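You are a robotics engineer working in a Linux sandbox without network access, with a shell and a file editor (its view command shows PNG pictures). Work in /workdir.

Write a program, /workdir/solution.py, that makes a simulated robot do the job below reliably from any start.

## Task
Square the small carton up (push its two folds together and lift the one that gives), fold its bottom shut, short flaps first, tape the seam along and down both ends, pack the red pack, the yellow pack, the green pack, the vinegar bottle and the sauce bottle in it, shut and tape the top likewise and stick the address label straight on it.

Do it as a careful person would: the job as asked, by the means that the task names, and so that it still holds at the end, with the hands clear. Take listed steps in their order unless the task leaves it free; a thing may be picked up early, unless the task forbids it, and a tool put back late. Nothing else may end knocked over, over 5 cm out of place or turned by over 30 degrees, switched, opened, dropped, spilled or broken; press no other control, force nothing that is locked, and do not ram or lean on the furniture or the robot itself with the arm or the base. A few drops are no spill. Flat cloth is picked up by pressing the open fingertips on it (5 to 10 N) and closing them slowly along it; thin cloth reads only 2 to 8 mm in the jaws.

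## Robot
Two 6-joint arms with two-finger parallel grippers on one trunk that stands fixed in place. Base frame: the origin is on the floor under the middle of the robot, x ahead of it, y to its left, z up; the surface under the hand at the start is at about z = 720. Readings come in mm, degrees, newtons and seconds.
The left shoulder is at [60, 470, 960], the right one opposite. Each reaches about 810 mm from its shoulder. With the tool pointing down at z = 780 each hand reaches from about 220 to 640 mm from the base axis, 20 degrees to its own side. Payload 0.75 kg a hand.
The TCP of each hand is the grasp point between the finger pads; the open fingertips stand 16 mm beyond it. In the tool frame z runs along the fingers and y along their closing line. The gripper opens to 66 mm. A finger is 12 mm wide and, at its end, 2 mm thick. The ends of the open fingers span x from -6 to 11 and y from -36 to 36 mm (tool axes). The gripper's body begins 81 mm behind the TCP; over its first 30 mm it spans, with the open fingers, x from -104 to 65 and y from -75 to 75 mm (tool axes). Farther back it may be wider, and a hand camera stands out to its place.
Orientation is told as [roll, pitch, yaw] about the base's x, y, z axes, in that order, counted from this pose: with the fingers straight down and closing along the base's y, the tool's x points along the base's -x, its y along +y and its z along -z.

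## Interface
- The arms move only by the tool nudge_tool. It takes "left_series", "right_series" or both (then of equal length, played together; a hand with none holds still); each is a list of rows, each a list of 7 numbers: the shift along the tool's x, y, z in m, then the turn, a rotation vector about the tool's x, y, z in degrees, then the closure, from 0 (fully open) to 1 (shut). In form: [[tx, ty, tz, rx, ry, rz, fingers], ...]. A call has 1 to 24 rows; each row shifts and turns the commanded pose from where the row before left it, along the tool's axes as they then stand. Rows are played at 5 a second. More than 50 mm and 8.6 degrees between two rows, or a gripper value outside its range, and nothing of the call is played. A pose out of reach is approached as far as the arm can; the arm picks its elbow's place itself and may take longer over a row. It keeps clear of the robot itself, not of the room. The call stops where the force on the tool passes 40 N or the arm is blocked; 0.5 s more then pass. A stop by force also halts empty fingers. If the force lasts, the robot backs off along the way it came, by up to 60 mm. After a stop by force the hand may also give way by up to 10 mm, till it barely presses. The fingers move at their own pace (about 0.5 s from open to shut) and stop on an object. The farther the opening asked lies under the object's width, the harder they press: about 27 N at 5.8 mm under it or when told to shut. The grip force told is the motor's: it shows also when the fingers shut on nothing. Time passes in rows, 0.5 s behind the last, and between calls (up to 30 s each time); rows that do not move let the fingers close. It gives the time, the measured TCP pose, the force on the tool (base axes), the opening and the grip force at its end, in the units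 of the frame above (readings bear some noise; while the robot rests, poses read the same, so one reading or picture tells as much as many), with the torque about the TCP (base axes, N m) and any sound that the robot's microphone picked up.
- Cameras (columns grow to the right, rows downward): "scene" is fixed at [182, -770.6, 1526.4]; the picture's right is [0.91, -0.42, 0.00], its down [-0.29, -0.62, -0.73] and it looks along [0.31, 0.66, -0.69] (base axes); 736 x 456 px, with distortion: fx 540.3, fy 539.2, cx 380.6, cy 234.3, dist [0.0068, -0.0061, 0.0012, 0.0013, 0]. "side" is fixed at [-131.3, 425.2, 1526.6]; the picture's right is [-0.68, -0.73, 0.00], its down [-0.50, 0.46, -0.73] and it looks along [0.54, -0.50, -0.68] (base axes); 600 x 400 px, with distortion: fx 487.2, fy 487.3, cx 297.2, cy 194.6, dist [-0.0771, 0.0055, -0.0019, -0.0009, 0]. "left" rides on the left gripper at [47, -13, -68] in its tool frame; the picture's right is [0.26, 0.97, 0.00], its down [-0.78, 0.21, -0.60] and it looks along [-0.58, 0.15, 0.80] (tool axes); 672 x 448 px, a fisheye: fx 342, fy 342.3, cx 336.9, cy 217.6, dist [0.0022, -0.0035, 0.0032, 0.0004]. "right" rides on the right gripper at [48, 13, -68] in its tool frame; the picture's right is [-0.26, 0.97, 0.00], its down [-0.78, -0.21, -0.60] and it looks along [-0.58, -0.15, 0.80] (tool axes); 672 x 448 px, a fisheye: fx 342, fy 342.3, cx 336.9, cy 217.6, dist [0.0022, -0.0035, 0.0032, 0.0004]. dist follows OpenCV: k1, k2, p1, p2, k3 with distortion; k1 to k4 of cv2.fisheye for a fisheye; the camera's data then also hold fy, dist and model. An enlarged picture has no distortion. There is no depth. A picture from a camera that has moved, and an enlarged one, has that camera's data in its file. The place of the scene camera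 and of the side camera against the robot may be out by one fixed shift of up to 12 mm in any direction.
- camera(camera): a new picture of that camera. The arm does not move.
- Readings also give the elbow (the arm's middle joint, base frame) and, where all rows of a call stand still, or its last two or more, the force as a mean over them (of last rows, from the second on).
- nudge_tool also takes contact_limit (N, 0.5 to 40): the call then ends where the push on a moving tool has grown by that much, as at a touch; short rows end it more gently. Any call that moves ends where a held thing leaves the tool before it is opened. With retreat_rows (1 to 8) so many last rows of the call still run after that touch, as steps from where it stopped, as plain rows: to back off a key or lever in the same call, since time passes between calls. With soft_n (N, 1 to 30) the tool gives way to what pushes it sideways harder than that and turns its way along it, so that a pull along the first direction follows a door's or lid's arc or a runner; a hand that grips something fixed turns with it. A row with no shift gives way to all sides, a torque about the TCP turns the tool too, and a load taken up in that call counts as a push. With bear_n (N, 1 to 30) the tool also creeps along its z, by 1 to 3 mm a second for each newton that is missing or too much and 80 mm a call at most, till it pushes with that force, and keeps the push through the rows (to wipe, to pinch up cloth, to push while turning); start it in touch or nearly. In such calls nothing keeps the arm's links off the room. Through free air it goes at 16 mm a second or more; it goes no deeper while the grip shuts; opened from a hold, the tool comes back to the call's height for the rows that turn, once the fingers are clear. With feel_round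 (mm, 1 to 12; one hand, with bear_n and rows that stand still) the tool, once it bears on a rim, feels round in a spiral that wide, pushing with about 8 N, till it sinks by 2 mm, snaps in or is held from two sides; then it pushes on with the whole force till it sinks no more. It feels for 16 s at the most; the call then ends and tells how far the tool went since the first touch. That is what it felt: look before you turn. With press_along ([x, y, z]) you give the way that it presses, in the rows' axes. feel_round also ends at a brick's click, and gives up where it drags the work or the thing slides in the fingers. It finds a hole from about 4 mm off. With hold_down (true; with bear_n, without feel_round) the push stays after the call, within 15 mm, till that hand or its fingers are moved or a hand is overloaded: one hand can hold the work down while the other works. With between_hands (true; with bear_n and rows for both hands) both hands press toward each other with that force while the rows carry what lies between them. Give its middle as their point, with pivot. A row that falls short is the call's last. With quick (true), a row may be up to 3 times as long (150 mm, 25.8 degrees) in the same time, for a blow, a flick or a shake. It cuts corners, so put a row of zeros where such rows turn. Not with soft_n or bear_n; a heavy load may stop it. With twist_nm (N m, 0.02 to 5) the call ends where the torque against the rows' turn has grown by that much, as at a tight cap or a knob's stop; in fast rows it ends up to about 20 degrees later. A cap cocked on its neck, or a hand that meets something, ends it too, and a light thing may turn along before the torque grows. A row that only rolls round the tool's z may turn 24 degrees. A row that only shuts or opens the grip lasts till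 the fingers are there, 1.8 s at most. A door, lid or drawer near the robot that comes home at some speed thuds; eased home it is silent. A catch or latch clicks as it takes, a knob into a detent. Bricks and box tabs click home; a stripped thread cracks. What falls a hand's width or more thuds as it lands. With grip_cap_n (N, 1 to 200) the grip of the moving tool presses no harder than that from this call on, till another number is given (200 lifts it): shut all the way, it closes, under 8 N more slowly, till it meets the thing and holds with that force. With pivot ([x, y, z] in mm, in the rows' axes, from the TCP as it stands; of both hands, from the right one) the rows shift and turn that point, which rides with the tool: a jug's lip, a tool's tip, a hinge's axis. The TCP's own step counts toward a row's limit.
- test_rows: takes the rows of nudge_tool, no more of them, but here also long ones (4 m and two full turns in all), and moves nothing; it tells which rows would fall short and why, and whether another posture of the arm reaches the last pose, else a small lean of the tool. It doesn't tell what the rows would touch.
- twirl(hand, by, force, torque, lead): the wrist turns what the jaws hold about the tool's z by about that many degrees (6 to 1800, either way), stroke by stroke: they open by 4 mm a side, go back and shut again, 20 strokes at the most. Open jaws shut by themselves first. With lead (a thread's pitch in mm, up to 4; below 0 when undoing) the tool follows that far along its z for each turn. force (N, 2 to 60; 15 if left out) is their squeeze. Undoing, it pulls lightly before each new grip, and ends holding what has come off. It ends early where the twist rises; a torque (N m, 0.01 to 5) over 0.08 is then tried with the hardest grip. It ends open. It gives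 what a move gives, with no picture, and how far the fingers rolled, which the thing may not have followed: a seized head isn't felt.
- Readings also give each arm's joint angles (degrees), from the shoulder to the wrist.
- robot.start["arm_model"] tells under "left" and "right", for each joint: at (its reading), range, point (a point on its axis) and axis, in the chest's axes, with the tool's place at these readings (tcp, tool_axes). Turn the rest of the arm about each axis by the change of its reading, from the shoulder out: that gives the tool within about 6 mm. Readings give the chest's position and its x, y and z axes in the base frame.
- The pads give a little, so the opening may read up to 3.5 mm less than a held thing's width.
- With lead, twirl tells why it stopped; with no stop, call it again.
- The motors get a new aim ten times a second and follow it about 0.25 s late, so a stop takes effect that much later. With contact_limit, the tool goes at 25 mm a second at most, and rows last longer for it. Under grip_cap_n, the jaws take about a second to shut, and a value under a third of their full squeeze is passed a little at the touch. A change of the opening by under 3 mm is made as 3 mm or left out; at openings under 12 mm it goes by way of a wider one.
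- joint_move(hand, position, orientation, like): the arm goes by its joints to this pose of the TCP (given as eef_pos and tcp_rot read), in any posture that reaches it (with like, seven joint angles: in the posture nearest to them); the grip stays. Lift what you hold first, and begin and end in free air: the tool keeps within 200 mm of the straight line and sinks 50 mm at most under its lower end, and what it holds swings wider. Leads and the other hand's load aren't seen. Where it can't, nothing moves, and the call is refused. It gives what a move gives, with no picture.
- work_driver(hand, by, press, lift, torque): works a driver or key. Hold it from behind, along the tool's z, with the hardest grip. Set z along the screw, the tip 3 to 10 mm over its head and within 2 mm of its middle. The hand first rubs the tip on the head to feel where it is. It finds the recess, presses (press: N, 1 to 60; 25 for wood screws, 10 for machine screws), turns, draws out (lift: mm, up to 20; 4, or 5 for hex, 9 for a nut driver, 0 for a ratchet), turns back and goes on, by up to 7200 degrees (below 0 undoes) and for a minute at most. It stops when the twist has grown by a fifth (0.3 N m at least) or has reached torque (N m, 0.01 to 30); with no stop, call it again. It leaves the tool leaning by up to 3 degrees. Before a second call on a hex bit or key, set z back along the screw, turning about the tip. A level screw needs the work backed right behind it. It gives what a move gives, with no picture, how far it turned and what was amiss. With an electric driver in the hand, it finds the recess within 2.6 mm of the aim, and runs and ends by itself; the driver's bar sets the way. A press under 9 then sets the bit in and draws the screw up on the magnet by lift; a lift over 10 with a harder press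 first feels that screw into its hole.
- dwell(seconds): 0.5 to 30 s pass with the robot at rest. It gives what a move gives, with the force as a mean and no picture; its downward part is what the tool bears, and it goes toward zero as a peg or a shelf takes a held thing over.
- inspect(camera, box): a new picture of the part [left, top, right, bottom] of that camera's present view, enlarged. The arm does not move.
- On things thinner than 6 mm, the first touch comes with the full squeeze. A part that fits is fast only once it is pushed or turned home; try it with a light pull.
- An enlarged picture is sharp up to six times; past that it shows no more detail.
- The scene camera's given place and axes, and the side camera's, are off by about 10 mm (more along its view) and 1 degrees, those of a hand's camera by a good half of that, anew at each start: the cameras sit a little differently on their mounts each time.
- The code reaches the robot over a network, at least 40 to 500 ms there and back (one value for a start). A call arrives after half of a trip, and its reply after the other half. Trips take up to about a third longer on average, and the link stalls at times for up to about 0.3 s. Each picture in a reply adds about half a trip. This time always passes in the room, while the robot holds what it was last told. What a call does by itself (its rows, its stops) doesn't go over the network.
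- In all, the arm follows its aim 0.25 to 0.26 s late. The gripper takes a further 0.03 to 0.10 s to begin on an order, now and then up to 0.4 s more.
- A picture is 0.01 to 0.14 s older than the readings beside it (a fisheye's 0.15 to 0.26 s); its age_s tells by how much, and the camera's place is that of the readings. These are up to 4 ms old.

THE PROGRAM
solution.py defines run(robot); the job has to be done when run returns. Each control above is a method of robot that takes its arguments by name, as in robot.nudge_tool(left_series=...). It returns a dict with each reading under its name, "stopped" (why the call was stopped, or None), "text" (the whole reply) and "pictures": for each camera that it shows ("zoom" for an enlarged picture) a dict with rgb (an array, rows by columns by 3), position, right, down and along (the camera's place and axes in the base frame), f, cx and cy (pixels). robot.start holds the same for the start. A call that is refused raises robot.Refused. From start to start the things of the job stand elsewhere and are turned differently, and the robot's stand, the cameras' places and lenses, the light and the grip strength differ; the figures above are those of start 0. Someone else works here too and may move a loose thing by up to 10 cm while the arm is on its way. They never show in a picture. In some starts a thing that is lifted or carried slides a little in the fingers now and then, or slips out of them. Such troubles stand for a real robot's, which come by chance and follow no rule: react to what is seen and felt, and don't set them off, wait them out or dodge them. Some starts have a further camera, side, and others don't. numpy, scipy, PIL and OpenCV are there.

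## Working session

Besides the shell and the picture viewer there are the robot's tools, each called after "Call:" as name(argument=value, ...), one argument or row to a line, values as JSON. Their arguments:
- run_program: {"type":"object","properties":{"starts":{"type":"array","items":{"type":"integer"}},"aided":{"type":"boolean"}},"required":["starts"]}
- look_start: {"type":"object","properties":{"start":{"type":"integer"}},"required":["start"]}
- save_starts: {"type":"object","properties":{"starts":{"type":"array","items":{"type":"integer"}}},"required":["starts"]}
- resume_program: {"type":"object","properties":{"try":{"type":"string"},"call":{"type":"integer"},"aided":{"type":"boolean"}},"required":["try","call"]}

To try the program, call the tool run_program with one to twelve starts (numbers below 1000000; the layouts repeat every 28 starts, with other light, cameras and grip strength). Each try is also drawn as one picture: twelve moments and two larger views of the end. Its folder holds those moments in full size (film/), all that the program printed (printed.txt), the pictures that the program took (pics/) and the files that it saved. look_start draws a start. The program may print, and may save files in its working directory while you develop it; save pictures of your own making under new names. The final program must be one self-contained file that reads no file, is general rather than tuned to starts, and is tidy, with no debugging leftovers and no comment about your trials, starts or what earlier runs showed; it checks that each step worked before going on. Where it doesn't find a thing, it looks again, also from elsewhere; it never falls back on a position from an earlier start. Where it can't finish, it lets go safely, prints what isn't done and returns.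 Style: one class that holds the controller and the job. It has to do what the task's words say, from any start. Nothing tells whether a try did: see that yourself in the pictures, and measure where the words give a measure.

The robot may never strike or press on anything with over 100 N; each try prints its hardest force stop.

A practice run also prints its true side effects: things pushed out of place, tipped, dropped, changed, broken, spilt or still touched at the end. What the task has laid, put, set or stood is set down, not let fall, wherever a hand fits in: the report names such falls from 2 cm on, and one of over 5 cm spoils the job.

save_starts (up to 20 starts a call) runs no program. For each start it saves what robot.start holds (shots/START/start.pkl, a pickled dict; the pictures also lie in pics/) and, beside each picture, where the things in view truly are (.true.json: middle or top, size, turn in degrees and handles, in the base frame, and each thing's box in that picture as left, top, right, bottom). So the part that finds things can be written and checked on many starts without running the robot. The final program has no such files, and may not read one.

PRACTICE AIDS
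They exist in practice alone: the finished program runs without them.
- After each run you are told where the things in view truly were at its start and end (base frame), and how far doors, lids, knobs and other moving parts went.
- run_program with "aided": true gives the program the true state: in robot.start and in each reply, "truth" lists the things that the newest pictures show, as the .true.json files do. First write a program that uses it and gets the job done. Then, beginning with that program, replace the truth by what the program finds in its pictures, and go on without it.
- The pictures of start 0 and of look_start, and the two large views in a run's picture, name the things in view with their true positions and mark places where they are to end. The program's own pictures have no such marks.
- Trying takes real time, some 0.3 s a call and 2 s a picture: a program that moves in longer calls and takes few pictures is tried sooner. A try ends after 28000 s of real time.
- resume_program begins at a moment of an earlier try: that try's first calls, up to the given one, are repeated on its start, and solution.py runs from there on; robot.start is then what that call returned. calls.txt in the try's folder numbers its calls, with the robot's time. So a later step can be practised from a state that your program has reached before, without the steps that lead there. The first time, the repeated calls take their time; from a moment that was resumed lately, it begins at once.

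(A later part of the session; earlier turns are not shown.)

Call:
run_program(
  starts=[196,198,200,201,202,205,206,208,210,211,212,213],
  aided=true,
)

```text
start 196: the program ran to its end; ended at 1501 s after 1079 calls; force stops 0; side effects: none; picture: runs/107_start196/film.png
truly, at the start (base frame, mm): small carton middle [460.0, -76.0, 722.0], turned -87.0 degrees; red pack middle [355.0, 174.0, 782.0], turned -14.0 degrees; small carton inside top [398.0, -80.0, 798.0], turned -87.0 degrees; yellow pack middle [370.0, 247.0, 782.0], turned -11.0 degrees; green pack middle [384.0, 321.0, 782.0], turned -8.0 degrees; vinegar bottle middle [454.0, 185.0, 772.0], turned -11.0 degrees; sauce bottle middle [472.0, 274.0, 772.0], turned -11.0 degrees; address label middle [460.0, -409.0, 795.0], turned -84.0 degrees; small carton left bottom flap middle [356.0, -47.0, 728.0], turned to 0.0 degrees (shut 90.0, open 0.0); sampler tray middle [409.0, 240.0, 727.0], turned -11.0 degrees; small carton front bottom flap middle [354.0, -82.0, 722.0], turned to 0.0 degrees (shut 90.0, open 0.0); small carton back bottom flap middle [363.0, -232.0, 731.0], turned to 0.0 degrees (shut 90.0, open 0.0); small carton left wall middle [458.0, -41.0, 728.0], turned to 2.0 degrees (shut 90.0, open 0.0); small carton back wall middle [469.0, -226.0, 731.0], turned to 178.0 degrees (shut 90.0, open 0.0)
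truly, at the end (base frame, mm): small carton middle [434.0, -100.0, 790.0], turned -39.0 degrees; red pack middle [336.0, -135.0, 783.0], turned 47.0 degrees; small carton inside top [385.0, -159.0, 728.0], turned -39.0 degrees; yellow pack middle [381.0, -169.0, 780.0], turned 48.0 degrees; green pack middle [417.0, -202.0, 783.0], turned 53.0 degrees; vinegar bottle middle [405.0, -109.0, 771.0], turned -174.0 degrees; sauce bottle middle [433.0, -131.0, 769.0], turned 69.0 degrees; address label middle [409.0, -136.0, 860.0], turned 51.0 degrees; small carton back top flap middle [362.0, -190.0, 858.0], turned to 90.2 degrees (shut 90.0, open 0.0); small carton right top flap middle [443.0, -207.0, 854.0], turned to 89.9 degrees (shut 90.0, open 0.0); small carton back wall middle [337.0, -219.0, 790.0], turned to 90.5 degrees (shut 90.0, open 0.0); small carton left top flap middle [329.0, -113.0, 854.0], turned to 89.9 degrees (shut 90.0, open 0.0); small carton front top flap middle [410.0, -130.0, 858.0], turned to 90.2 degrees (shut 90.0, open 0.0); label feeder middle [486.0, -406.0, 757.0], turned -84.0 degrees; sampler tray middle [409.0, 240.0, 727.0], turned -11.0 degrees; small carton left wall middle [299.0, -89.0, 790.0], turned to 89.5 degrees (shut 90.0, open 0.0)
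truly, parts that move: small carton left bottom flap turns from 90 (shut) to 0 (open) degrees: 0 at the start, 0 to 99 on the way, 89.7 at the end; small carton front bottom flap turns from 90 (shut) to 0 (open) degrees: 0 at the start, -2 to 90.3 on the way, 90 at the end; small carton back bottom flap turns from 90 (shut) to 0 (open) degrees: 0 at the start, -2.4 to 90.3 on the way, 90 at the end; small carton left wall turns from 90 (shut) to 0 (open) degrees: 2 at the start, 2 to 135 on the way, 89.5 at the end; small carton back wall turns from 90 (shut) to 0 (open) degrees: 178 at the start, 45 to 178 on the way, 90.5 at the end; bench scale tare button slides from 0 (shut) to 2 (open) mm: -0 at the start, -0 to -0 on the way, -0 at the end; small carton left top flap turns from 90 (shut) to 0 (open) degrees: 0 at the start, 0 to 98.8 on the way, 89.9 at the end; bench scale power button slides from 0 (shut) to 2 (open) mm: -0 at the start, -0 to -0 on the way, -0 at the end

start 198: the program ran to its end; ended at 1459 s after 1057 calls; force stops 0; side effects: none; picture: runs/107_start198/film.png
truly, at the start (base frame, mm): small carton middle [447.0, -24.0, 722.0], turned -80.0 degrees; red pack middle [625.0, 317.0, 782.0], turned 148.0 degrees; small carton inside top [386.0, -35.0, 798.0], turned -80.0 degrees; yellow pack middle [589.0, 252.0, 782.0], turned 151.0 degrees; green pack middle [553.0, 186.0, 782.0], turned 154.0 degrees; vinegar bottle middle [528.0, 337.0, 772.0], turned 151.0 degrees; sauce bottle middle [484.0, 258.0, 772.0], turned 151.0 degrees; address label middle [553.0, -359.0, 795.0], turned -77.0 degrees; small carton front bottom flap middle [343.0, -43.0, 722.0], turned to 0.0 degrees (shut 90.0, open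 0.0); small carton left bottom flap middle [340.0, -8.0, 728.0], turned to 0.0 degrees (shut 90.0, open 0.0); small carton back bottom flap middle [369.0, -191.0, 731.0], turned to 0.0 degrees (shut 90.0, open 0.0); small carton left wall middle [441.0, 10.0, 728.0], turned to 2.0 degrees (shut 90.0, open 0.0); small carton back wall middle [473.0, -172.0, 731.0], turned to 178.0 degrees (shut 90.0, open 0.0); small carton right bottom flap middle [379.0, -224.0, 724.0], turned to -0.0 degrees (shut 90.0, open 0.0); small carton right wall middle [480.0, -207.0, 724.0], turned to 2.0 degrees (shut 90.0, open 0.0); small carton left top flap middle [542.0, 28.0, 728.0], turned to 0.0 degrees (shut 90.0, open 0.0)
truly, at the end (base frame, mm): small carton middle [436.0, -89.0, 790.0], turned -40.0 degrees; red pack middle [339.0, -118.0, 783.0], turned 43.0 degrees; small carton inside top [387.0, -147.0, 728.0], turned -40.0 degrees; yellow pack middle [376.0, -156.0, 780.0], turned 50.0 degrees; green pack middle [415.0, -188.0, 783.0], turned 54.0 degrees; vinegar bottle middle [407.0, -98.0, 771.0], turned 168.0 degrees; sauce bottle middle [433.0, -121.0, 769.0], turned -160.0 degrees; address label middle [408.0, -121.0, 860.0], turned 50.0 degrees; small carton back top flap middle [362.0, -177.0, 858.0], turned to 90.2 degrees (shut 90.0, open 0.0); small carton right top flap middle [443.0, -195.0, 854.0], turned to 89.9 degrees (shut 90.0, open 0.0); small carton back wall middle [337.0, -206.0, 790.0], turned to 90.3 degrees (shut 90.0, open 0.0); small carton front top flap middle [412.0, -118.0, 858.0], turned to 90.2 degrees (shut 90.0, open 0.0); small carton left top flap middle [331.0, -100.0, 854.0], turned to 89.9 degrees (shut 90.0, open 0.0); small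 carton right wall middle [472.0, -220.0, 790.0], turned to 89.7 degrees (shut 90.0, open 0.0); small carton left wall middle [302.0, -75.0, 790.0], turned to 89.7 degrees (shut 90.0, open 0.0); small carton back bottom flap middle [362.0, -177.0, 722.0], turned to 90.0 degrees (shut 90.0, open 0.0)
truly, parts that move: small carton front bottom flap turns from 90 (shut) to 0 (open) degrees: 0 at the start, 0 to 90.3 on the way, 90 at the end; small carton left bottom flap turns from 90 (shut) to 0 (open) degrees: 0 at the start, 0 to 102.2 on the way, 89.7 at the end; small carton back bottom flap turns from 90 (shut) to 0 (open) degrees: 0 at the start, 0 to 90.3 on the way, 90 at the end; small carton left wall turns from 90 (shut) to 0 (open) degrees: 2 at the start, 2 to 135 on the way, 89.7 at the end; small carton back wall turns from 90 (shut) to 0 (open) degrees: 178 at the start, 45 to 178 on the way, 90.3 at the end; small carton right bottom flap turns from 90 (shut) to 0 (open) degrees: -0 at the start, -0 to 99.4 on the way, 89.7 at the end; small carton right wall turns from 90 (shut) to 0 (open) degrees: 2 at the start, 2 to 135 on the way, 89.7 at the end; small carton left top flap turns from 90 (shut) to 0 (open) degrees: 0 at the start, 0 to 98.7 on the way, 89.9 at the end

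start 200: the program ran to its end; ended at 1815 s after 1150 calls; force stops 0; side effects: none; picture: runs/107_start200/film.png
truly, at the start (base frame, mm): small carton middle [386.0, -14.0, 722.0], turned -86.0 degrees; red pack middle [443.0, 307.0, 782.0], turned -105.0 degrees; small carton inside top [324.0, -18.0, 798.0], turned -86.0 degrees; yellow pack middle [516.0, 291.0, 782.0], turned -102.0 degrees; green pack middle [590.0, 275.0, 782.0], turned -99.0 degrees; vinegar bottle middle [452.0, 207.0, 772.0], turned -102.0 degrees; sauce bottle middle [540.0, 189.0, 772.0], turned -102.0 degrees; address label middle [433.0, -372.0, 795.0], turned -75.0 degrees; small carton back bottom flap middle [289.0, -170.0, 731.0], turned to 0.0 degrees (shut 90.0, open 0.0); small carton back wall middle [396.0, -163.0, 731.0], turned to 178.0 degrees (shut 90.0, open 0.0); small carton right bottom flap middle [296.0, -205.0, 724.0], turned to -0.0 degrees (shut 90.0, open 0.0); small carton front bottom flap middle [280.0, -20.0, 722.0], turned to 0.0 degrees (shut 90.0, open 0.0); small carton right wall middle [398.0, -199.0, 724.0], turned to 2.0 degrees (shut 90.0, open 0.0); small carton left bottom flap middle [282.0, 15.0, 728.0], turned to 0.0 degrees (shut 90.0, open 0.0); small carton left wall middle [384.0, 21.0, 728.0], turned to 2.0 degrees (shut 90.0, open 0.0); sampler tray middle [508.0, 252.0, 727.0], turned -102.0 degrees
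truly, at the end (base frame, mm): small carton middle [420.0, -74.0, 790.0], turned -43.0 degrees; red pack middle [319.0, -103.0, 783.0], turned -138.0 degrees; small carton inside top [368.0, -130.0, 728.0], turned -43.0 degrees; yellow pack middle [359.0, -139.0, 780.0], turned -132.0 degrees; green pack middle [399.0, -177.0, 783.0], turned -129.0 degrees; vinegar bottle middle [389.0, -84.0, 771.0], turned 63.0 degrees; sauce bottle middle [415.0, -107.0, 769.0], turned -114.0 degrees; address label middle [389.0, -107.0, 860.0], turned 48.0 degrees; small carton back top flap middle [344.0, -161.0, 858.0], turned to 90.1 degrees (shut 90.0, open 0.0); small carton right top flap middle [423.0, -182.0, 854.0], turned to 89.9 degrees (shut 90.0, open 0.0); small carton back wall middle [318.0, -189.0, 790.0], turned to 91.3 degrees (shut 90.0, open 0.0); small carton front top flap middle [394.0, -102.0, 858.0], turned to 90.2 degrees (shut 90.0, open 0.0); small carton left top flap middle [315.0, -81.0, 854.0], turned to 89.8 degrees (shut 90.0, open 0.0); small carton right wall middle [451.0, -207.0, 790.0], turned to 88.7 degrees (shut 90.0, open 0.0); label feeder middle [458.0, -365.0, 757.0], turned -75.0 degrees; small carton back bottom flap middle [344.0, -161.0, 722.0], turned to 90.0 degrees (shut 90.0, open 0.0)
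truly, parts that move: small carton back bottom flap turns from 90 (shut) to 0 (open) degrees: 0 at the start, 0 to 90.3 on the way, 90 at the end; small carton back wall turns from 90 (shut) to 0 (open) degrees: 178 at the start, 45 to 178 on the way, 91.3 at the end; small carton right bottom flap turns from 90 (shut) to 0 (open) degrees: -0 at the start, -0 to 101 on the way, 89.7 at the end; small carton front bottom flap turns from 90 (shut) to 0 (open) degrees: 0 at the start, 0 to 90.3 on the way, 90 at the end; small carton right wall turns from 90 (shut) to 0 (open) degrees: 2 at the start, 2 to 135 on the way, 88.7 at the end; small carton left bottom flap turns from 90 (shut) to 0 (open) degrees: 0 at the start, 0 to 100.5 on the way, 89.7 at the end; small carton left wall turns from 90 (shut) to 0 (open) degrees: 2 at the start, 2 to 135 on the way, 88.7 at the end; small carton back top flap turns from 90 (shut) to 0 (open) degrees: 0 at the start, -0.8 to 90.3 on the way, 90.1 at the end

start 201: the program ran to its end; ended at 1639 s after 1111 calls; force stops 1, the hardest at 40 N; side effects: post label is still touched; picture: runs/107_start201/film.png
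truly, at the start (base frame, mm): small carton middle [375.0, -38.0, 722.0], turned -95.0 degrees; red pack middle [297.0, 286.0, 782.0], turned -91.0 degrees; small carton inside top [314.0, -32.0, 798.0], turned -95.0 degrees; yellow pack middle [372.0, 289.0, 782.0], turned -88.0 degrees; green pack middle [447.0, 291.0, 782.0], turned -85.0 degrees; vinegar bottle middle [330.0, 192.0, 772.0], turned -88.0 degrees; sauce bottle middle [420.0, 195.0, 772.0], turned -88.0 degrees; address label middle [337.0, -377.0, 795.0], turned -80.0 degrees; small carton left wall middle [379.0, -3.0, 728.0], turned to 2.0 degrees (shut 90.0, open 0.0); small carton left bottom flap middle [277.0, 7.0, 728.0], turned to 0.0 degrees (shut 90.0, open 0.0); small carton front bottom flap middle [270.0, -28.0, 722.0], turned to 0.0 degrees (shut 90.0, open 0.0); small carton left top flap middle [481.0, -12.0, 728.0], turned to 0.0 degrees (shut 90.0, open 0.0); small carton back wall middle [362.0, -187.0, 731.0], turned to 178.0 degrees (shut 90.0, open 0.0); small carton front top flap middle [481.0, -48.0, 722.0], turned to 0.0 degrees (shut 90.0, open 0.0); small carton back bottom flap middle [256.0, -177.0, 731.0], turned to 0.0 degrees (shut 90.0, open 0.0); small carton back top flap middle [468.0, -197.0, 731.0], turned to 0.0 degrees (shut 90.0, open 0.0)
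truly, at the end (base frame, mm): small carton middle [352.0, -31.0, 790.0], turned -34.0 degrees; red pack middle [262.0, -72.0, 783.0], turned -133.0 degrees; small carton inside top [310.0, -95.0, 728.0], turned -34.0 degrees; yellow pack middle [302.0, -101.0, 780.0], turned -124.0 degrees; green pack middle [348.0, -132.0, 783.0], turned 58.0 degrees; vinegar bottle middle [326.0, -37.0, 771.0], turned 177.0 degrees; sauce bottle middle [355.0, -58.0, 769.0], turned 179.0 degrees; address label middle [349.0, -384.0, 1050.0], turned 171.0 degrees; label feeder middle [363.0, -372.0, 757.0], turned -80.0 degrees; small carton right top flap middle [371.0, -136.0, 854.0], turned to 89.8 degrees (shut 90.0, open 0.0); small carton back top flap middle [289.0, -127.0, 858.0], turned to 90.0 degrees (shut 90.0, open 0.0); red tape gun middle [463.0, -518.0, 749.0], turned 13.0 degrees; sampler tray middle [373.0, 249.0, 727.0], turned -88.0 degrees; small carton right wall middle [403.0, -157.0, 790.0], turned to 89.8 degrees (shut 90.0, open 0.0); small carton back wall middle [267.0, -159.0, 790.0], turned to 90.2 degrees (shut 90.0, open 0.0); bench scale tare button middle [474.0, 529.0, 747.0], slid to -0.0 (shut 0.0, open 2.0)
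truly, parts that move: small carton left wall turns from 90 (shut) to 0 (open) degrees: 2 at the start, 2 to 135 on the way, 89.8 at the end; small carton left bottom flap turns from 90 (shut) to 0 (open) degrees: 0 at the start, 0 to 98.5 on the way, 89.7 at the end; small carton front bottom flap turns from 90 (shut) to 0 (open) degrees: 0 at the start, 0 to 90.3 on the way, 89.9 at the end; small carton left top flap turns from 90 (shut) to 0 (open) degrees: 0 at the start, 0 to 99.7 on the way, 89.8 at the end; small carton back wall turns from 90 (shut) to 0 (open) degrees: 178 at the start, 45 to 178 on the way, 90.2 at the end; small carton front top flap turns from 90 (shut) to 0 (open) degrees: 0 at the start, 0 to 90.4 on the way, 90.1 at the end; small carton back bottom flap turns from 90 (shut) to 0 (open) degrees: 0 at the start, 0 to 90.3 on the way, 89.9 at the end; small carton back top flap turns from 90 (shut) to 0 (open) degrees: 0 at the start, -0.2 to 90.3 on the way, 90 at the end

start 202: the program ran to its end; ended at 1474 s after 1047 calls; force stops 0; side effects: none; picture: runs/107_start202/film.png
truly, at the start (base frame, mm): small carton middle [433.0, -18.0, 722.0], turned -73.0 degrees; red pack middle [505.0, 275.0, 782.0], turned 81.0 degrees; small carton inside top [373.0, -36.0, 798.0], turned -73.0 degrees; yellow pack middle [431.0, 282.0, 782.0], turned 84.0 degrees; green pack middle [356.0, 289.0, 782.0], turned 87.0 degrees; vinegar bottle middle [485.0, 372.0, 772.0], turned 84.0 degrees; sauce bottle middle [395.0, 381.0, 772.0], turned 84.0 degrees; address label middle [558.0, -375.0, 795.0], turned -93.0 degrees; small carton left bottom flap middle [325.0, -14.0, 728.0], turned to 0.0 degrees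 (shut 90.0, open 0.0); small carton front bottom flap middle [331.0, -49.0, 722.0], turned to 0.0 degrees (shut 90.0, open 0.0); sampler tray middle [434.0, 322.0, 727.0], turned 84.0 degrees; small carton left wall middle [423.0, 15.0, 728.0], turned to 2.0 degrees (shut 90.0, open 0.0); small carton back bottom flap middle [374.0, -192.0, 731.0], turned to 0.0 degrees (shut 90.0, open 0.0); small carton back wall middle [476.0, -162.0, 731.0], turned to 178.0 degrees (shut 90.0, open 0.0); small carton right bottom flap middle [388.0, -225.0, 724.0], turned to -0.0 degrees (shut 90.0, open 0.0); small carton left top flap middle [521.0, 45.0, 728.0], turned to 0.0 degrees (shut 90.0, open 0.0)
truly, at the end (base frame, mm): small carton middle [438.0, -104.0, 790.0], turned -41.0 degrees; red pack middle [341.0, -137.0, 783.0], turned -133.0 degrees; small carton inside top [387.0, -162.0, 728.0], turned -41.0 degrees; yellow pack middle [381.0, -171.0, 780.0], turned -131.0 degrees; green pack middle [422.0, -208.0, 783.0], turned 54.0 degrees; vinegar bottle middle [409.0, -110.0, 769.0], turned -107.0 degrees; sauce bottle middle [437.0, -135.0, 769.0], turned 44.0 degrees; address label middle [368.0, -187.0, 860.0], turned 48.0 degrees; small carton back top flap middle [366.0, -194.0, 858.0], turned to 90.1 degrees (shut 90.0, open 0.0); small carton right top flap middle [444.0, -213.0, 854.0], turned to 89.8 degrees (shut 90.0, open 0.0); small carton back wall middle [340.0, -223.0, 790.0], turned to 92.1 degrees (shut 90.0, open 0.0); small carton front top flap middle [413.0, -133.0, 858.0], turned to 90.1 degrees (shut 90.0, open 0.0); small carton left top flap middle [335.0, -114.0, 854.0], turned to 89.8 degrees (shut 90.0, open 0.0); small carton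 right wall middle [473.0, -238.0, 790.0], turned to 87.9 degrees (shut 90.0, open 0.0); sampler tray middle [434.0, 322.0, 727.0], turned 84.0 degrees; small carton left wall middle [305.0, -90.0, 790.0], turned to 87.9 degrees (shut 90.0, open 0.0)
truly, parts that move: small carton left bottom flap turns from 90 (shut) to 0 (open) degrees: 0 at the start, 0 to 102.4 on the way, 89.7 at the end; small carton front bottom flap turns from 90 (shut) to 0 (open) degrees: 0 at the start, 0 to 90.3 on the way, 90 at the end; small carton left wall turns from 90 (shut) to 0 (open) degrees: 2 at the start, 2 to 135 on the way, 87.9 at the end; small carton back bottom flap turns from 90 (shut) to 0 (open) degrees: 0 at the start, 0 to 90.4 on the way, 90 at the end; small carton back wall turns from 90 (shut) to 0 (open) degrees: 178 at the start, 45 to 178 on the way, 92.1 at the end; small carton right bottom flap turns from 90 (shut) to 0 (open) degrees: -0 at the start, -0 to 99.4 on the way, 89.7 at the end; small carton left top flap turns from 90 (shut) to 0 (open) degrees: 0 at the start, 0 to 101.6 on the way, 89.8 at the end; small carton right wall turns from 90 (shut) to 0 (open) degrees: 2 at the start, 2 to 135 on the way, 87.9 at the end

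start 205: the program ran to its end; ended at 1574 s after 1034 calls; force stops 0; side effects: none; picture: runs/107_start205/film.png
truly, at the start (base frame, mm): small carton middle [423.0, 68.0, 722.0], turned -89.0 degrees; red pack middle [397.0, 273.0, 782.0], turned 20.0 degrees; small carton inside top [361.0, 67.0, 798.0], turned -89.0 degrees; yellow pack middle [368.0, 342.0, 782.0], turned 23.0 degrees; green pack middle [339.0, 412.0, 782.0], turned 26.0 degrees; vinegar bottle middle [473.0, 337.0, 772.0], turned 23.0 degrees; sauce bottle middle [439.0, 420.0, 772.0], turned 23.0 degrees; address label middle [457.0, -312.0, 795.0], turned -85.0 degrees; small carton back bottom flap middle [319.0, -84.0, 731.0], turned to 0.0 degrees (shut 90.0, open 0.0); small carton back wall middle [426.0, -82.0, 731.0], turned to 178.0 degrees (shut 90.0, open 0.0); small carton front bottom flap middle [317.0, 66.0, 722.0], turned to 0.0 degrees (shut 90.0, open 0.0); small carton left bottom flap middle [320.0, 101.0, 728.0], turned to 0.0 degrees (shut 90.0, open 0.0); small carton left wall middle [422.0, 103.0, 728.0], turned to 2.0 degrees (shut 90.0, open 0.0); sampler tray middle [405.0, 358.0, 727.0], turned 23.0 degrees; small carton back top flap middle [532.0, -80.0, 731.0], turned to 0.0 degrees (shut 90.0, open 0.0); small carton front top flap middle [529.0, 70.0, 722.0], turned to 0.0 degrees (shut 90.0, open 0.0)
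truly, at the end (base frame, mm): small carton middle [429.0, -42.0, 790.0], turned -37.0 degrees; red pack middle [332.0, -80.0, 783.0], turned 48.0 degrees; small carton inside top [382.0, -103.0, 728.0], turned -37.0 degrees; yellow pack middle [374.0, -110.0, 780.0], turned 53.0 degrees; green pack middle [415.0, -144.0, 783.0], turned 59.0 degrees; vinegar bottle middle [398.0, -53.0, 771.0], turned 67.0 degrees; sauce bottle middle [429.0, -71.0, 769.0], turned -14.0 degrees; address label middle [406.0, -79.0, 860.0], turned 53.0 degrees; small carton back top flap middle [360.0, -134.0, 858.0], turned to 90.1 degrees (shut 90.0, open 0.0); small carton right top flap middle [441.0, -148.0, 854.0], turned to 89.9 degrees (shut 90.0, open 0.0); small carton back wall middle [336.0, -164.0, 790.0], turned to 90.3 degrees (shut 90.0, open 0.0); sampler tray middle [405.0, 358.0, 727.0], turned 23.0 degrees; label feeder middle [483.0, -310.0, 757.0], turned -85.0 degrees; small carton front top flap middle [406.0, -72.0, 858.0], turned to 90.2 degrees (shut 90.0, open 0.0); small carton left top flap middle [324.0, -58.0, 854.0], turned to 89.9 degrees (shut 90.0, open 0.0); small carton right wall middle [472.0, -171.0, 790.0], turned to 89.7 degrees (shut 90.0, open 0.0)
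truly, parts that move: small carton back bottom flap turns from 90 (shut) to 0 (open) degrees: 0 at the start, 0 to 90.3 on the way, 90 at the end; small carton back wall turns from 90 (shut) to 0 (open) degrees: 178 at the start, 45 to 178 on the way, 90.3 at the end; small carton front bottom flap turns from 90 (shut) to 0 (open) degrees: 0 at the start, 0 to 90.3 on the way, 90 at the end; small carton left bottom flap turns from 90 (shut) to 0 (open) degrees: 0 at the start, 0 to 100.7 on the way, 89.7 at the end; small carton left wall turns from 90 (shut) to 0 (open) degrees: 2 at the start, 2 to 135 on the way, 89.7 at the end; small carton back top flap turns from 90 (shut) to 0 (open) degrees: 0 at the start, -0.8 to 90.3 on the way, 90.1 at the end; small carton front top flap turns from 90 (shut) to 0 (open) degrees: 0 at the start, 0 to 90.4 on the way, 90.2 at the end; bench scale tare button slides from 0 (shut) to 2 (open) mm: -0 at the start, -0 to -0 on the way, -0 at the end

start 206: the program ran to its end; ended at 1447 s after 1077 calls; force stops 0; side effects: none; picture: runs/107_start206/film.png
truly, at the start (base frame, mm): small carton middle [411.0, -46.0, 722.0], turned -72.0 degrees; red pack middle [439.0, 356.0, 782.0], turned -172.0 degrees; small carton inside top [352.0, -65.0, 798.0], turned -72.0 degrees; yellow pack middle [454.0, 282.0, 782.0], turned -169.0 degrees; green pack middle [469.0, 209.0, 782.0], turned -166.0 degrees; vinegar bottle middle [352.0, 308.0, 772.0], turned -169.0 degrees; sauce bottle middle [370.0, 219.0, 772.0], turned -169.0 degrees; address label middle [484.0, -364.0, 795.0], turned -73.0 degrees; small carton left bottom flap middle [303.0, -45.0, 728.0], turned to 0.0 degrees (shut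 90.0, open 0.0); small carton front bottom flap middle [310.0, -79.0, 722.0], turned to 0.0 degrees (shut 90.0, open 0.0); small carton left wall middle [400.0, -12.0, 728.0], turned to 2.0 degrees (shut 90.0, open 0.0); small carton back bottom flap middle [358.0, -222.0, 731.0], turned to 0.0 degrees (shut 90.0, open 0.0); sampler tray middle [415.0, 275.0, 727.0], turned -169.0 degrees; small carton back wall middle [459.0, -188.0, 731.0], turned to 178.0 degrees (shut 90.0, open 0.0); small carton left top flap middle [497.0, 20.0, 728.0], turned to 0.0 degrees (shut 90.0, open 0.0); small carton front top flap middle [512.0, -12.0, 722.0], turned to 0.0 degrees (shut 90.0, open 0.0)
truly, at the end (base frame, mm): small carton middle [413.0, -79.0, 790.0], turned -42.0 degrees; red pack middle [315.0, -113.0, 783.0], turned -134.0 degrees; small carton inside top [362.0, -136.0, 728.0], turned -42.0 degrees; yellow pack middle [354.0, -146.0, 780.0], turned -131.0 degrees; green pack middle [395.0, -183.0, 783.0], turned 51.0 degrees; vinegar bottle middle [383.0, -86.0, 769.0], turned 90.0 degrees; sauce bottle middle [412.0, -109.0, 769.0], turned -179.0 degrees; address label middle [393.0, -115.0, 860.0], turned 48.0 degrees; small carton back top flap middle [340.0, -168.0, 858.0], turned to 90.2 degrees (shut 90.0, open 0.0); small carton right top flap middle [418.0, -187.0, 854.0], turned to 89.9 degrees (shut 90.0, open 0.0); small carton back wall middle [314.0, -197.0, 790.0], turned to 91.9 degrees (shut 90.0, open 0.0); small carton front top flap middle [388.0, -107.0, 858.0], turned to 90.2 degrees (shut 90.0, open 0.0); small carton left top flap middle [309.0, -88.0, 854.0], turned to 89.9 degrees (shut 90.0, open 0.0); small carton right wall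 middle [447.0, -212.0, 790.0], turned to 88.1 degrees (shut 90.0, open 0.0); sampler tray middle [415.0, 275.0, 727.0], turned -169.0 degrees; label feeder middle [508.0, -356.0, 757.0], turned -73.0 degrees
truly, parts that move: small carton left bottom flap turns from 90 (shut) to 0 (open) degrees: 0 at the start, 0 to 99 on the way, 89.7 at the end; small carton front bottom flap turns from 90 (shut) to 0 (open) degrees: 0 at the start, 0 to 90.3 on the way, 90 at the end; small carton left wall turns from 90 (shut) to 0 (open) degrees: 2 at the start, 2 to 135 on the way, 88.1 at the end; small carton back bottom flap turns from 90 (shut) to 0 (open) degrees: 0 at the start, 0 to 90.3 on the way, 90 at the end; small carton back wall turns from 90 (shut) to 0 (open) degrees: 178 at the start, 45 to 178 on the way, 91.9 at the end; small carton left top flap turns from 90 (shut) to 0 (open) degrees: 0 at the start, 0 to 101.5 on the way, 89.9 at the end; small carton front top flap turns from 90 (shut) to 0 (open) degrees: 0 at the start, 0 to 90.3 on the way, 90.2 at the end; bench scale tare button slides from 0 (shut) to 2 (open) mm: -0 at the start, -0 to -0 on the way, -0 at the end

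start 208: the program ran to its end; ended at 1647 s after 1103 calls; force stops 0; side effects: none; picture: runs/107_start208/film.png
truly, at the start (base frame, mm): small carton middle [363.0, -131.0, 722.0], turned -68.0 degrees; red pack middle [285.0, 213.0, 782.0], turned -61.0 degrees; small carton inside top [306.0, -154.0, 798.0], turned -68.0 degrees; yellow pack middle [348.0, 252.0, 782.0], turned -58.0 degrees; green pack middle [412.0, 292.0, 782.0], turned -55.0 degrees; vinegar bottle middle [360.0, 148.0, 772.0], turned -58.0 degrees; sauce bottle middle [437.0, 195.0, 772.0], turned -58.0 degrees; address label middle [467.0, -456.0, 795.0], turned -92.0 degrees; sampler tray middle [369.0, 218.0, 727.0], turned -58.0 degrees; small carton left bottom flap middle [255.0, -136.0, 728.0], turned to 0.0 degrees (shut 90.0, open 0.0); small carton left wall middle [350.0, -98.0, 728.0], turned to 2.0 degrees (shut 90.0, open 0.0); small carton front bottom flap middle [265.0, -170.0, 722.0], turned to 0.0 degrees (shut 90.0, open 0.0); small carton back bottom flap middle [320.0, -309.0, 731.0], turned to 0.0 degrees (shut 90.0, open 0.0); small carton back wall middle [419.0, -270.0, 731.0], turned to 178.0 degrees (shut 90.0, open 0.0); bench scale tare button middle [524.0, 429.0, 747.0], slid to -0.0 (shut 0.0, open 2.0); small carton left top flap middle [446.0, -60.0, 728.0], turned to 0.0 degrees (shut 90.0, open 0.0)
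truly, at the end (base frame, mm): small carton middle [421.0, -90.0, 790.0], turned -41.0 degrees; red pack middle [322.0, -122.0, 783.0], turned -136.0 degrees; small carton inside top [370.0, -147.0, 728.0], turned -41.0 degrees; yellow pack middle [364.0, -156.0, 780.0], turned -131.0 degrees; green pack middle [404.0, -193.0, 783.0], turned -128.0 degrees; vinegar bottle middle [391.0, -96.0, 769.0], turned -129.0 degrees; sauce bottle middle [421.0, -119.0, 769.0], turned 51.0 degrees; address label middle [399.0, -124.0, 860.0], turned 48.0 degrees; small carton back top flap middle [347.0, -178.0, 858.0], turned to 90.2 degrees (shut 90.0, open 0.0); small carton right top flap middle [426.0, -197.0, 854.0], turned to 89.9 degrees (shut 90.0, open 0.0); small carton back wall middle [321.0, -207.0, 790.0], turned to 90.9 degrees (shut 90.0, open 0.0); small carton front top flap middle [396.0, -119.0, 858.0], turned to 90.2 degrees (shut 90.0, open 0.0); small carton left top flap middle [316.0, -99.0, 854.0], turned to 89.9 degrees (shut 90.0, open 0.0); small carton right wall middle [455.0, -222.0, 790.0], turned to 89.1 degrees (shut 90.0, open 0.0); sampler tray middle [370.0, 218.0, 727.0], turned -58.0 degrees; label feeder middle [493.0, -456.0, 757.0], turned -92.0 degrees
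truly, parts that move: small carton left bottom flap turns from 90 (shut) to 0 (open) degrees: 0 at the start, 0 to 98.7 on the way, 89.7 at the end; small carton left wall turns from 90 (shut) to 0 (open) degrees: 2 at the start, 2 to 135 on the way, 89.1 at the end; small carton front bottom flap turns from 90 (shut) to 0 (open) degrees: 0 at the start, 0 to 90.3 on the way, 90 at the end; small carton back bottom flap turns from 90 (shut) to 0 (open) degrees: 0 at the start, 0 to 90.3 on the way, 90 at the end; small carton back wall turns from 90 (shut) to 0 (open) degrees: 178 at the start, 45 to 178 on the way, 90.9 at the end; bench scale tare button slides from 0 (shut) to 2 (open) mm: -0 at the start, -0 to -0 on the way, -0 at the end; small carton left top flap turns from 90 (shut) to 0 (open) degrees: 0 at the start, 0 to 101.5 on the way, 89.9 at the end; bench scale power button slides from 0 (shut) to 2 (open) mm: -0 at the start, -0 to -0 on the way, -0 at the end

start 210: the program ran to its end; ended at 1966 s after 1318 calls; force stops 2, the hardest at 48 N; side effects: none; picture: runs/107_start210/film.png
truly, at the start (base frame, mm): small carton middle [420.0, 53.0, 722.0], turned -109.0 degrees; red pack middle [464.0, 396.0, 782.0], turned 130.0 degrees; small carton inside top [361.0, 74.0, 798.0], turned -109.0 degrees; yellow pack middle [409.0, 345.0, 782.0], turned 133.0 degrees; green pack middle [354.0, 294.0, 782.0], turned 136.0 degrees; vinegar bottle middle [377.0, 445.0, 772.0], turned 133.0 degrees; sauce bottle middle [311.0, 384.0, 772.0], turned 133.0 degrees; address label middle [457.0, -319.0, 795.0], turned -81.0 degrees; small carton back wall middle [371.0, -88.0, 731.0], turned to 178.0 degrees (shut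 90.0, open 0.0); small carton back bottom flap middle [270.0, -54.0, 731.0], turned to 0.0 degrees (shut 90.0, open 0.0); small carton front bottom flap middle [319.0, 88.0, 722.0], turned to 0.0 degrees (shut 90.0, open 0.0); small carton left wall middle [431.0, 86.0, 728.0], turned to 2.0 degrees (shut 90.0, open 0.0); small carton left bottom flap middle [335.0, 120.0, 728.0], turned to 0.0 degrees (shut 90.0, open 0.0); small carton back top flap middle [471.0, -123.0, 731.0], turned to 0.0 degrees (shut 90.0, open 0.0); small carton front top flap middle [520.0, 18.0, 722.0], turned to 0.0 degrees (shut 90.0, open 0.0); small carton left top flap middle [528.0, 53.0, 728.0], turned to 0.0 degrees (shut 90.0, open 0.0)
truly, at the end (base frame, mm): small carton middle [408.0, -25.0, 790.0], turned -41.0 degrees; red pack middle [310.0, -55.0, 783.0], turned -134.0 degrees; small carton inside top [358.0, -83.0, 728.0], turned -41.0 degrees; yellow pack middle [350.0, -91.0, 780.0], turned -131.0 degrees; green pack middle [387.0, -126.0, 783.0], turned -126.0 degrees; vinegar bottle middle [380.0, -33.0, 771.0], turned 28.0 degrees; sauce bottle middle [406.0, -56.0, 769.0], turned 31.0 degrees; address label middle [384.0, -61.0, 860.0], turned 48.0 degrees; small carton back top flap middle [333.0, -112.0, 858.0], turned to 90.1 degrees (shut 90.0, open 0.0); small carton right top flap middle [413.0, -132.0, 854.0], turned to 89.9 degrees (shut 90.0, open 0.0); small carton back wall middle [307.0, -141.0, 790.0], turned to 90.3 degrees (shut 90.0, open 0.0); sampler tray middle [382.0, 374.0, 727.0], turned 133.0 degrees; label feeder middle [483.0, -315.0, 757.0], turned -81.0 degrees; small carton right wall middle [442.0, -157.0, 790.0], turned to 89.7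 degrees (shut 90.0, open 0.0); small carton front top flap middle [383.0, -54.0, 858.0], turned to 90.2 degrees (shut 90.0, open 0.0); small carton left top flap middle [303.0, -34.0, 854.0], turned to 89.9 degrees (shut 90.0, open 0.0)
truly, parts that move: small carton back wall turns from 90 (shut) to 0 (open) degrees: 178 at the start, 45 to 178 on the way, 90.3 at the end; small carton back bottom flap turns from 90 (shut) to 0 (open) degrees: 0 at the start, 0 to 90.3 on the way, 90 at the end; small carton front bottom flap turns from 90 (shut) to 0 (open) degrees: 0 at the start, 0 to 90.3 on the way, 90 at the end; small carton left wall turns from 90 (shut) to 0 (open) degrees: 2 at the start, 2 to 135 on the way, 89.7 at the end; small carton left bottom flap turns from 90 (shut) to 0 (open) degrees: 0 at the start, 0 to 98.9 on the way, 89.7 at the end; small carton back top flap turns from 90 (shut) to 0 (open) degrees: 0 at the start, -2 to 90.3 on the way, 90.1 at the end; small carton front top flap turns from 90 (shut) to 0 (open) degrees: 0 at the start, -0.1 to 90.4 on the way, 90.2 at the end; small carton left top flap turns from 90 (shut) to 0 (open) degrees: 0 at the start, 0 to 101.8 on the way, 89.9 at the end

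start 211: the program ran to its end; ended at 1546 s after 1033 calls; force stops 0; side effects: none; picture: runs/107_start211/film.png
truly, at the start (base frame, mm): small carton middle [426.0, -46.0, 722.0], turned -78.0 degrees; red pack middle [275.0, 272.0, 782.0], turned -68.0 degrees; small carton inside top [365.0, -58.0, 798.0], turned -78.0 degrees; yellow pack middle [343.0, 303.0, 782.0], turned -65.0 degrees; green pack middle [412.0, 334.0, 782.0], turned -62.0 degrees; vinegar bottle middle [342.0, 198.0, 772.0], turned -65.0 degrees; sauce bottle middle [424.0, 236.0, 772.0], turned -65.0 degrees; address label middle [460.0, -375.0, 795.0], turned -83.0 degrees; small carton left bottom flap middle [318.0, -32.0, 728.0], turned to 0.0 degrees (shut 90.0, open 0.0); sampler tray middle [360.0, 267.0, 727.0], turned -65.0 degrees; small carton front bottom flap middle [322.0, -67.0, 722.0], turned to 0.0 degrees (shut 90.0, open 0.0); small carton back bottom flap middle [351.0, -214.0, 731.0], turned to 0.0 degrees (shut 90.0, open 0.0); small carton left wall middle [419.0, -12.0, 728.0], turned to 2.0 degrees (shut 90.0, open 0.0); small carton right bottom flap middle [362.0, -248.0, 724.0], turned to -0.0 degrees (shut 90.0, open 0.0); small carton back wall middle [456.0, -193.0, 731.0], turned to 178.0 degrees (shut 90.0, open 0.0); small carton left top flap middle [519.0, 9.0, 728.0], turned to 0.0 degrees (shut 90.0, open 0.0)
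truly, at the end (base frame, mm): small carton middle [423.0, -94.0, 790.0], turned -42.0 degrees; red pack middle [326.0, -130.0, 783.0], turned -136.0 degrees; small carton inside top [372.0, -151.0, 728.0], turned -42.0 degrees; yellow pack middle [366.0, -161.0, 780.0], turned -131.0 degrees; green pack middle [409.0, -198.0, 783.0], turned 54.0 degrees; vinegar bottle middle [394.0, -99.0, 769.0], turned -76.0 degrees; sauce bottle middle [418.0, -125.0, 771.0], turned 107.0 degrees; address label middle [398.0, -131.0, 860.0], turned 48.0 degrees; small carton back top flap middle [351.0, -184.0, 858.0], turned to 90.1 degrees (shut 90.0, open 0.0); small carton right top flap middle [428.0, -203.0, 854.0], turned to 89.9 degrees (shut 90.0, open 0.0); small carton back wall middle [325.0, -213.0, 790.0], turned to 92.4 degrees (shut 90.0, open 0.0); small carton front top flap middle [397.0, -122.0, 858.0], turned to 90.2 degrees (shut 90.0, open 0.0); small carton left top flap middle [320.0, -103.0, 854.0], turned to 89.9 degrees (shut 90.0, open 0.0); small carton right wall middle [458.0, -228.0, 790.0], turned to 87.6 degrees (shut 90.0, open 0.0); sampler tray middle [360.0, 267.0, 727.0], turned -65.0 degrees; label feeder middle [486.0, -372.0, 757.0], turned -83.0 degrees
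truly, parts that move: small carton left bottom flap turns from 90 (shut) to 0 (open) degrees: 0 at the start, 0 to 100.6 on the way, 89.7 at the end; small carton front bottom flap turns from 90 (shut) to 0 (open) degrees: 0 at the start, -0.1 to 90.3 on the way, 90 at the end; small carton back bottom flap turns from 90 (shut) to 0 (open) degrees: 0 at the start, 0 to 90.3 on the way, 90 at the end; small carton left wall turns from 90 (shut) to 0 (open) degrees: 2 at the start, 2 to 135 on the way, 87.6 at the end; small carton right bottom flap turns from 90 (shut) to 0 (open) degrees: -0 at the start, -0 to 99.6 on the way, 89.7 at the end; small carton back wall turns from 90 (shut) to 0 (open) degrees: 178 at the start, 45 to 178 on the way, 92.4 at the end; small carton left top flap turns from 90 (shut) to 0 (open) degrees: 0 at the start, 0 to 100 on the way, 89.9 at the end; bench scale tare button slides from 0 (shut) to 2 (open) mm: -0 at the start, -0 to -0 on the way, -0 at the end

start 212: the program ran to its end; ended at 1640 s after 1171 calls; force stops 0; side effects: post label is still touched; picture: runs/107_start212/film.png
truly, at the start (base frame, mm): small carton middle [473.0, 4.0, 722.0], turned -83.0 degrees; red pack middle [458.0, 444.0, 782.0], turned -130.0 degrees; small carton inside top [411.0, -3.0, 798.0], turned -83.0 degrees; yellow pack middle [518.0, 399.0, 782.0], turned -127.0 degrees; green pack middle [578.0, 354.0, 782.0], turned -124.0 degrees; vinegar bottle middle [425.0, 349.0, 772.0], turned -127.0 degrees; sauce bottle middle [498.0, 296.0, 772.0], turned -127.0 degrees; address label middle [601.0, -319.0, 795.0], turned -92.0 degrees; small carton left bottom flap middle [367.0, 28.0, 728.0],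 turned to 0.0 degrees (shut 90.0, open 0.0); small carton front bottom flap middle [367.0, -8.0, 722.0], turned to 0.0 degrees (shut 90.0, open 0.0); small carton back bottom flap middle [384.0, -157.0, 731.0], turned to 0.0 degrees (shut 90.0, open 0.0); small carton right bottom flap middle [392.0, -191.0, 724.0], turned to -0.0 degrees (shut 90.0, open 0.0); small carton left wall middle [469.0, 39.0, 728.0], turned to 2.0 degrees (shut 90.0, open 0.0); sampler tray middle [494.0, 367.0, 727.0], turned -127.0 degrees; small carton back wall middle [490.0, -145.0, 731.0], turned to 178.0 degrees (shut 90.0, open 0.0); small carton right wall middle [494.0, -180.0, 724.0], turned to 2.0 degrees (shut 90.0, open 0.0)
truly, at the end (base frame, mm): small carton middle [426.0, -72.0, 790.0], turned -44.0 degrees; red pack middle [326.0, -97.0, 783.0], turned -140.0 degrees; small carton inside top [372.0, -127.0, 728.0], turned -44.0 degrees; yellow pack middle [363.0, -133.0, 780.0], turned -133.0 degrees; green pack middle [400.0, -172.0, 783.0], turned 49.0 degrees; vinegar bottle middle [396.0, -79.0, 771.0], turned 152.0 degrees; sauce bottle middle [422.0, -102.0, 769.0], turned -81.0 degrees; address label middle [537.0, -381.0, 1005.0], turned 12.0 degrees; label feeder middle [630.0, -318.0, 757.0], turned -94.0 degrees; red tape gun middle [617.0, -461.0, 749.0], turned 11.0 degrees; small carton right top flap middle [425.0, -179.0, 854.0], turned to 89.9 degrees (shut 90.0, open 0.0); small carton right wall middle [452.0, -205.0, 790.0], turned to 89.7 degrees (shut 90.0, open 0.0); small carton back top flap middle [345.0, -155.0, 858.0], turned to 90.0 degrees (shut 90.0, open 0.0); small carton front top flap middle [399.0, -99.0, 858.0], turned to 90.2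 degrees (shut 90.0, open 0.0); sampler tray middle [494.0, 367.0, 727.0], turned -127.0 degrees; carton leaflet middle [845.0, -222.0, 853.0], turned -83.0 degrees
truly, parts that move: small carton left bottom flap turns from 90 (shut) to 0 (open) degrees: 0 at the start, 0 to 98.7 on the way, 89.7 at the end; small carton front bottom flap turns from 90 (shut) to 0 (open) degrees: 0 at the start, 0 to 90.3 on the way, 90 at the end; small carton back bottom flap turns from 90 (shut) to 0 (open) degrees: 0 at the start, 0 to 90.3 on the way, 90 at the end; small carton right bottom flap turns from 90 (shut) to 0 (open) degrees: -0 at the start, -0 to 99.1 on the way, 89.7 at the end; small carton left wall turns from 90 (shut) to 0 (open) degrees: 2 at the start, 2 to 135 on the way, 89.7 at the end; small carton back wall turns from 90 (shut) to 0 (open) degrees: 178 at the start, 45 to 178 on the way, 90.3 at the end; small carton right wall turns from 90 (shut) to 0 (open) degrees: 2 at the start, 2 to 135 on the way, 89.7 at the end; small carton back top flap turns from 90 (shut) to 0 (open) degrees: 0 at the start, 0 to 90.3 on the way, 90 at the end

start 213: the program ran to its end; ended at 850 s after 446 calls; force stops 1, the hardest at 40 N; side effects: sampler front bottom is still touched; picture: runs/107_start213/film.png
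truly, at the start (base frame, mm): small carton middle [420.0, 18.0, 722.0], turned -77.0 degrees; red pack middle [547.0, 380.0, 782.0], turned 129.0 degrees; small carton inside top [359.0, 4.0, 798.0], turned -77.0 degrees; yellow pack middle [491.0, 330.0, 782.0], turned 132.0 degrees; green pack middle [435.0, 280.0, 782.0], turned 135.0 degrees; vinegar bottle middle [462.0, 431.0, 772.0], turned 132.0 degrees; sauce bottle middle [394.0, 371.0, 772.0], turned 132.0 degrees; address label middle [452.0, -312.0, 795.0], turned -102.0 degrees; small carton left bottom flap middle [312.0, 29.0, 728.0], turned to 0.0 degrees (shut 90.0, open 0.0); small carton front bottom flap middle [316.0, -6.0, 722.0], turned to 0.0 degrees (shut 90.0, open 0.0); small carton left wall middle [412.0, 52.0, 728.0], turned to 2.0 degrees (shut 90.0, open 0.0); small carton back bottom flap middle [350.0, -152.0, 731.0], turned to 0.0 degrees (shut 90.0, open 0.0); small carton back wall middle [454.0, -128.0, 731.0], turned to 178.0 degrees (shut 90.0, open 0.0); small carton left top flap middle [512.0, 75.0, 728.0], turned to 0.0 degrees (shut 90.0, open 0.0); small carton front top flap middle [523.0, 42.0, 722.0], turned to 0.0 degrees (shut 90.0, open 0.0); small carton back top flap middle [557.0, -104.0, 731.0], turned to 0.0 degrees (shut 90.0, open 0.0)
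truly, at the end (base frame, mm): small carton middle [325.0, -152.0, 864.0], turned -43.0 degrees; red pack middle [547.0, 380.0, 782.0], turned 129.0 degrees; small carton inside top [378.0, -97.0, 926.0], turned -43.0 degrees; yellow pack middle [491.0, 330.0, 782.0], turned 132.0 degrees; green pack middle [435.0, 280.0, 782.0], turned 135.0 degrees; vinegar bottle middle [462.0, 431.0, 772.0], turned 132.0 degrees; sauce bottle middle [394.0, 371.0, 772.0], turned 132.0 degrees; address label middle [452.0, -312.0, 795.0], turned -102.0 degrees; small carton left bottom flap middle [325.0, -46.0, 928.0], turned to 90.0 degrees (shut 90.0, open 0.0); small carton back bottom flap middle [405.0, -69.0, 932.0], turned to 90.3 degrees (shut 90.0, open 0.0); small carton front bottom flap middle [351.0, -125.0, 932.0], turned to 90.3 degrees (shut 90.0, open 0.0); small carton left wall middle [297.0, -20.0, 864.0], turned to 89.8 degrees (shut 90.0, open 0.0); small carton right bottom flap middle [431.0, -147.0, 928.0], turned to 90.0 degrees (shut 90.0, open 0.0); small carton back wall middle [431.0, -41.0, 864.0], turned to 90.2 degrees (shut 90.0, open 0.0); small carton right wall middle [459.0, -173.0, 864.0], turned to 89.8 degrees (shut 90.0, open 0.0); small carton left top flap middle [297.0, -20.0, 762.0], turned to 0.0 degrees (shut 90.0, open 0.0)
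truly, parts that move: small carton left bottom flap turns from 90 (shut) to 0 (open) degrees: 0 at the start, 0 to 100.1 on the way, 90 at the end; small carton front bottom flap turns from 90 (shut) to 0 (open) degrees: 0 at the start, 0 to 90.3 on the way, 90.3 at the end; small carton left wall turns from 90 (shut) to 0 (open) degrees: 2 at the start, 2 to 135 on the way, 89.8 at the end; small carton back bottom flap turns from 90 (shut) to 0 (open) degrees: 0 at the start, 0 to 90.3 on the way, 90.3 at the end; small carton back wall turns from 90 (shut) to 0 (open) degrees: 178 at the start, 45 to 178 on the way, 90.2 at the end; small carton left top flap turns from 90 (shut) to 0 (open) degrees: 0 at the start, 0 to 0 on the way, 0 at the end; small carton front top flap turns from 90 (shut) to 0 (open) degrees: 0 at the start, 0 to 5.3 on the way, 4.2 at the end; small carton back top flap turns from 90 (shut) to 0 (open) degrees: 0 at the start, -2.2 to 2.6 on the way, -1.8 at the end
```

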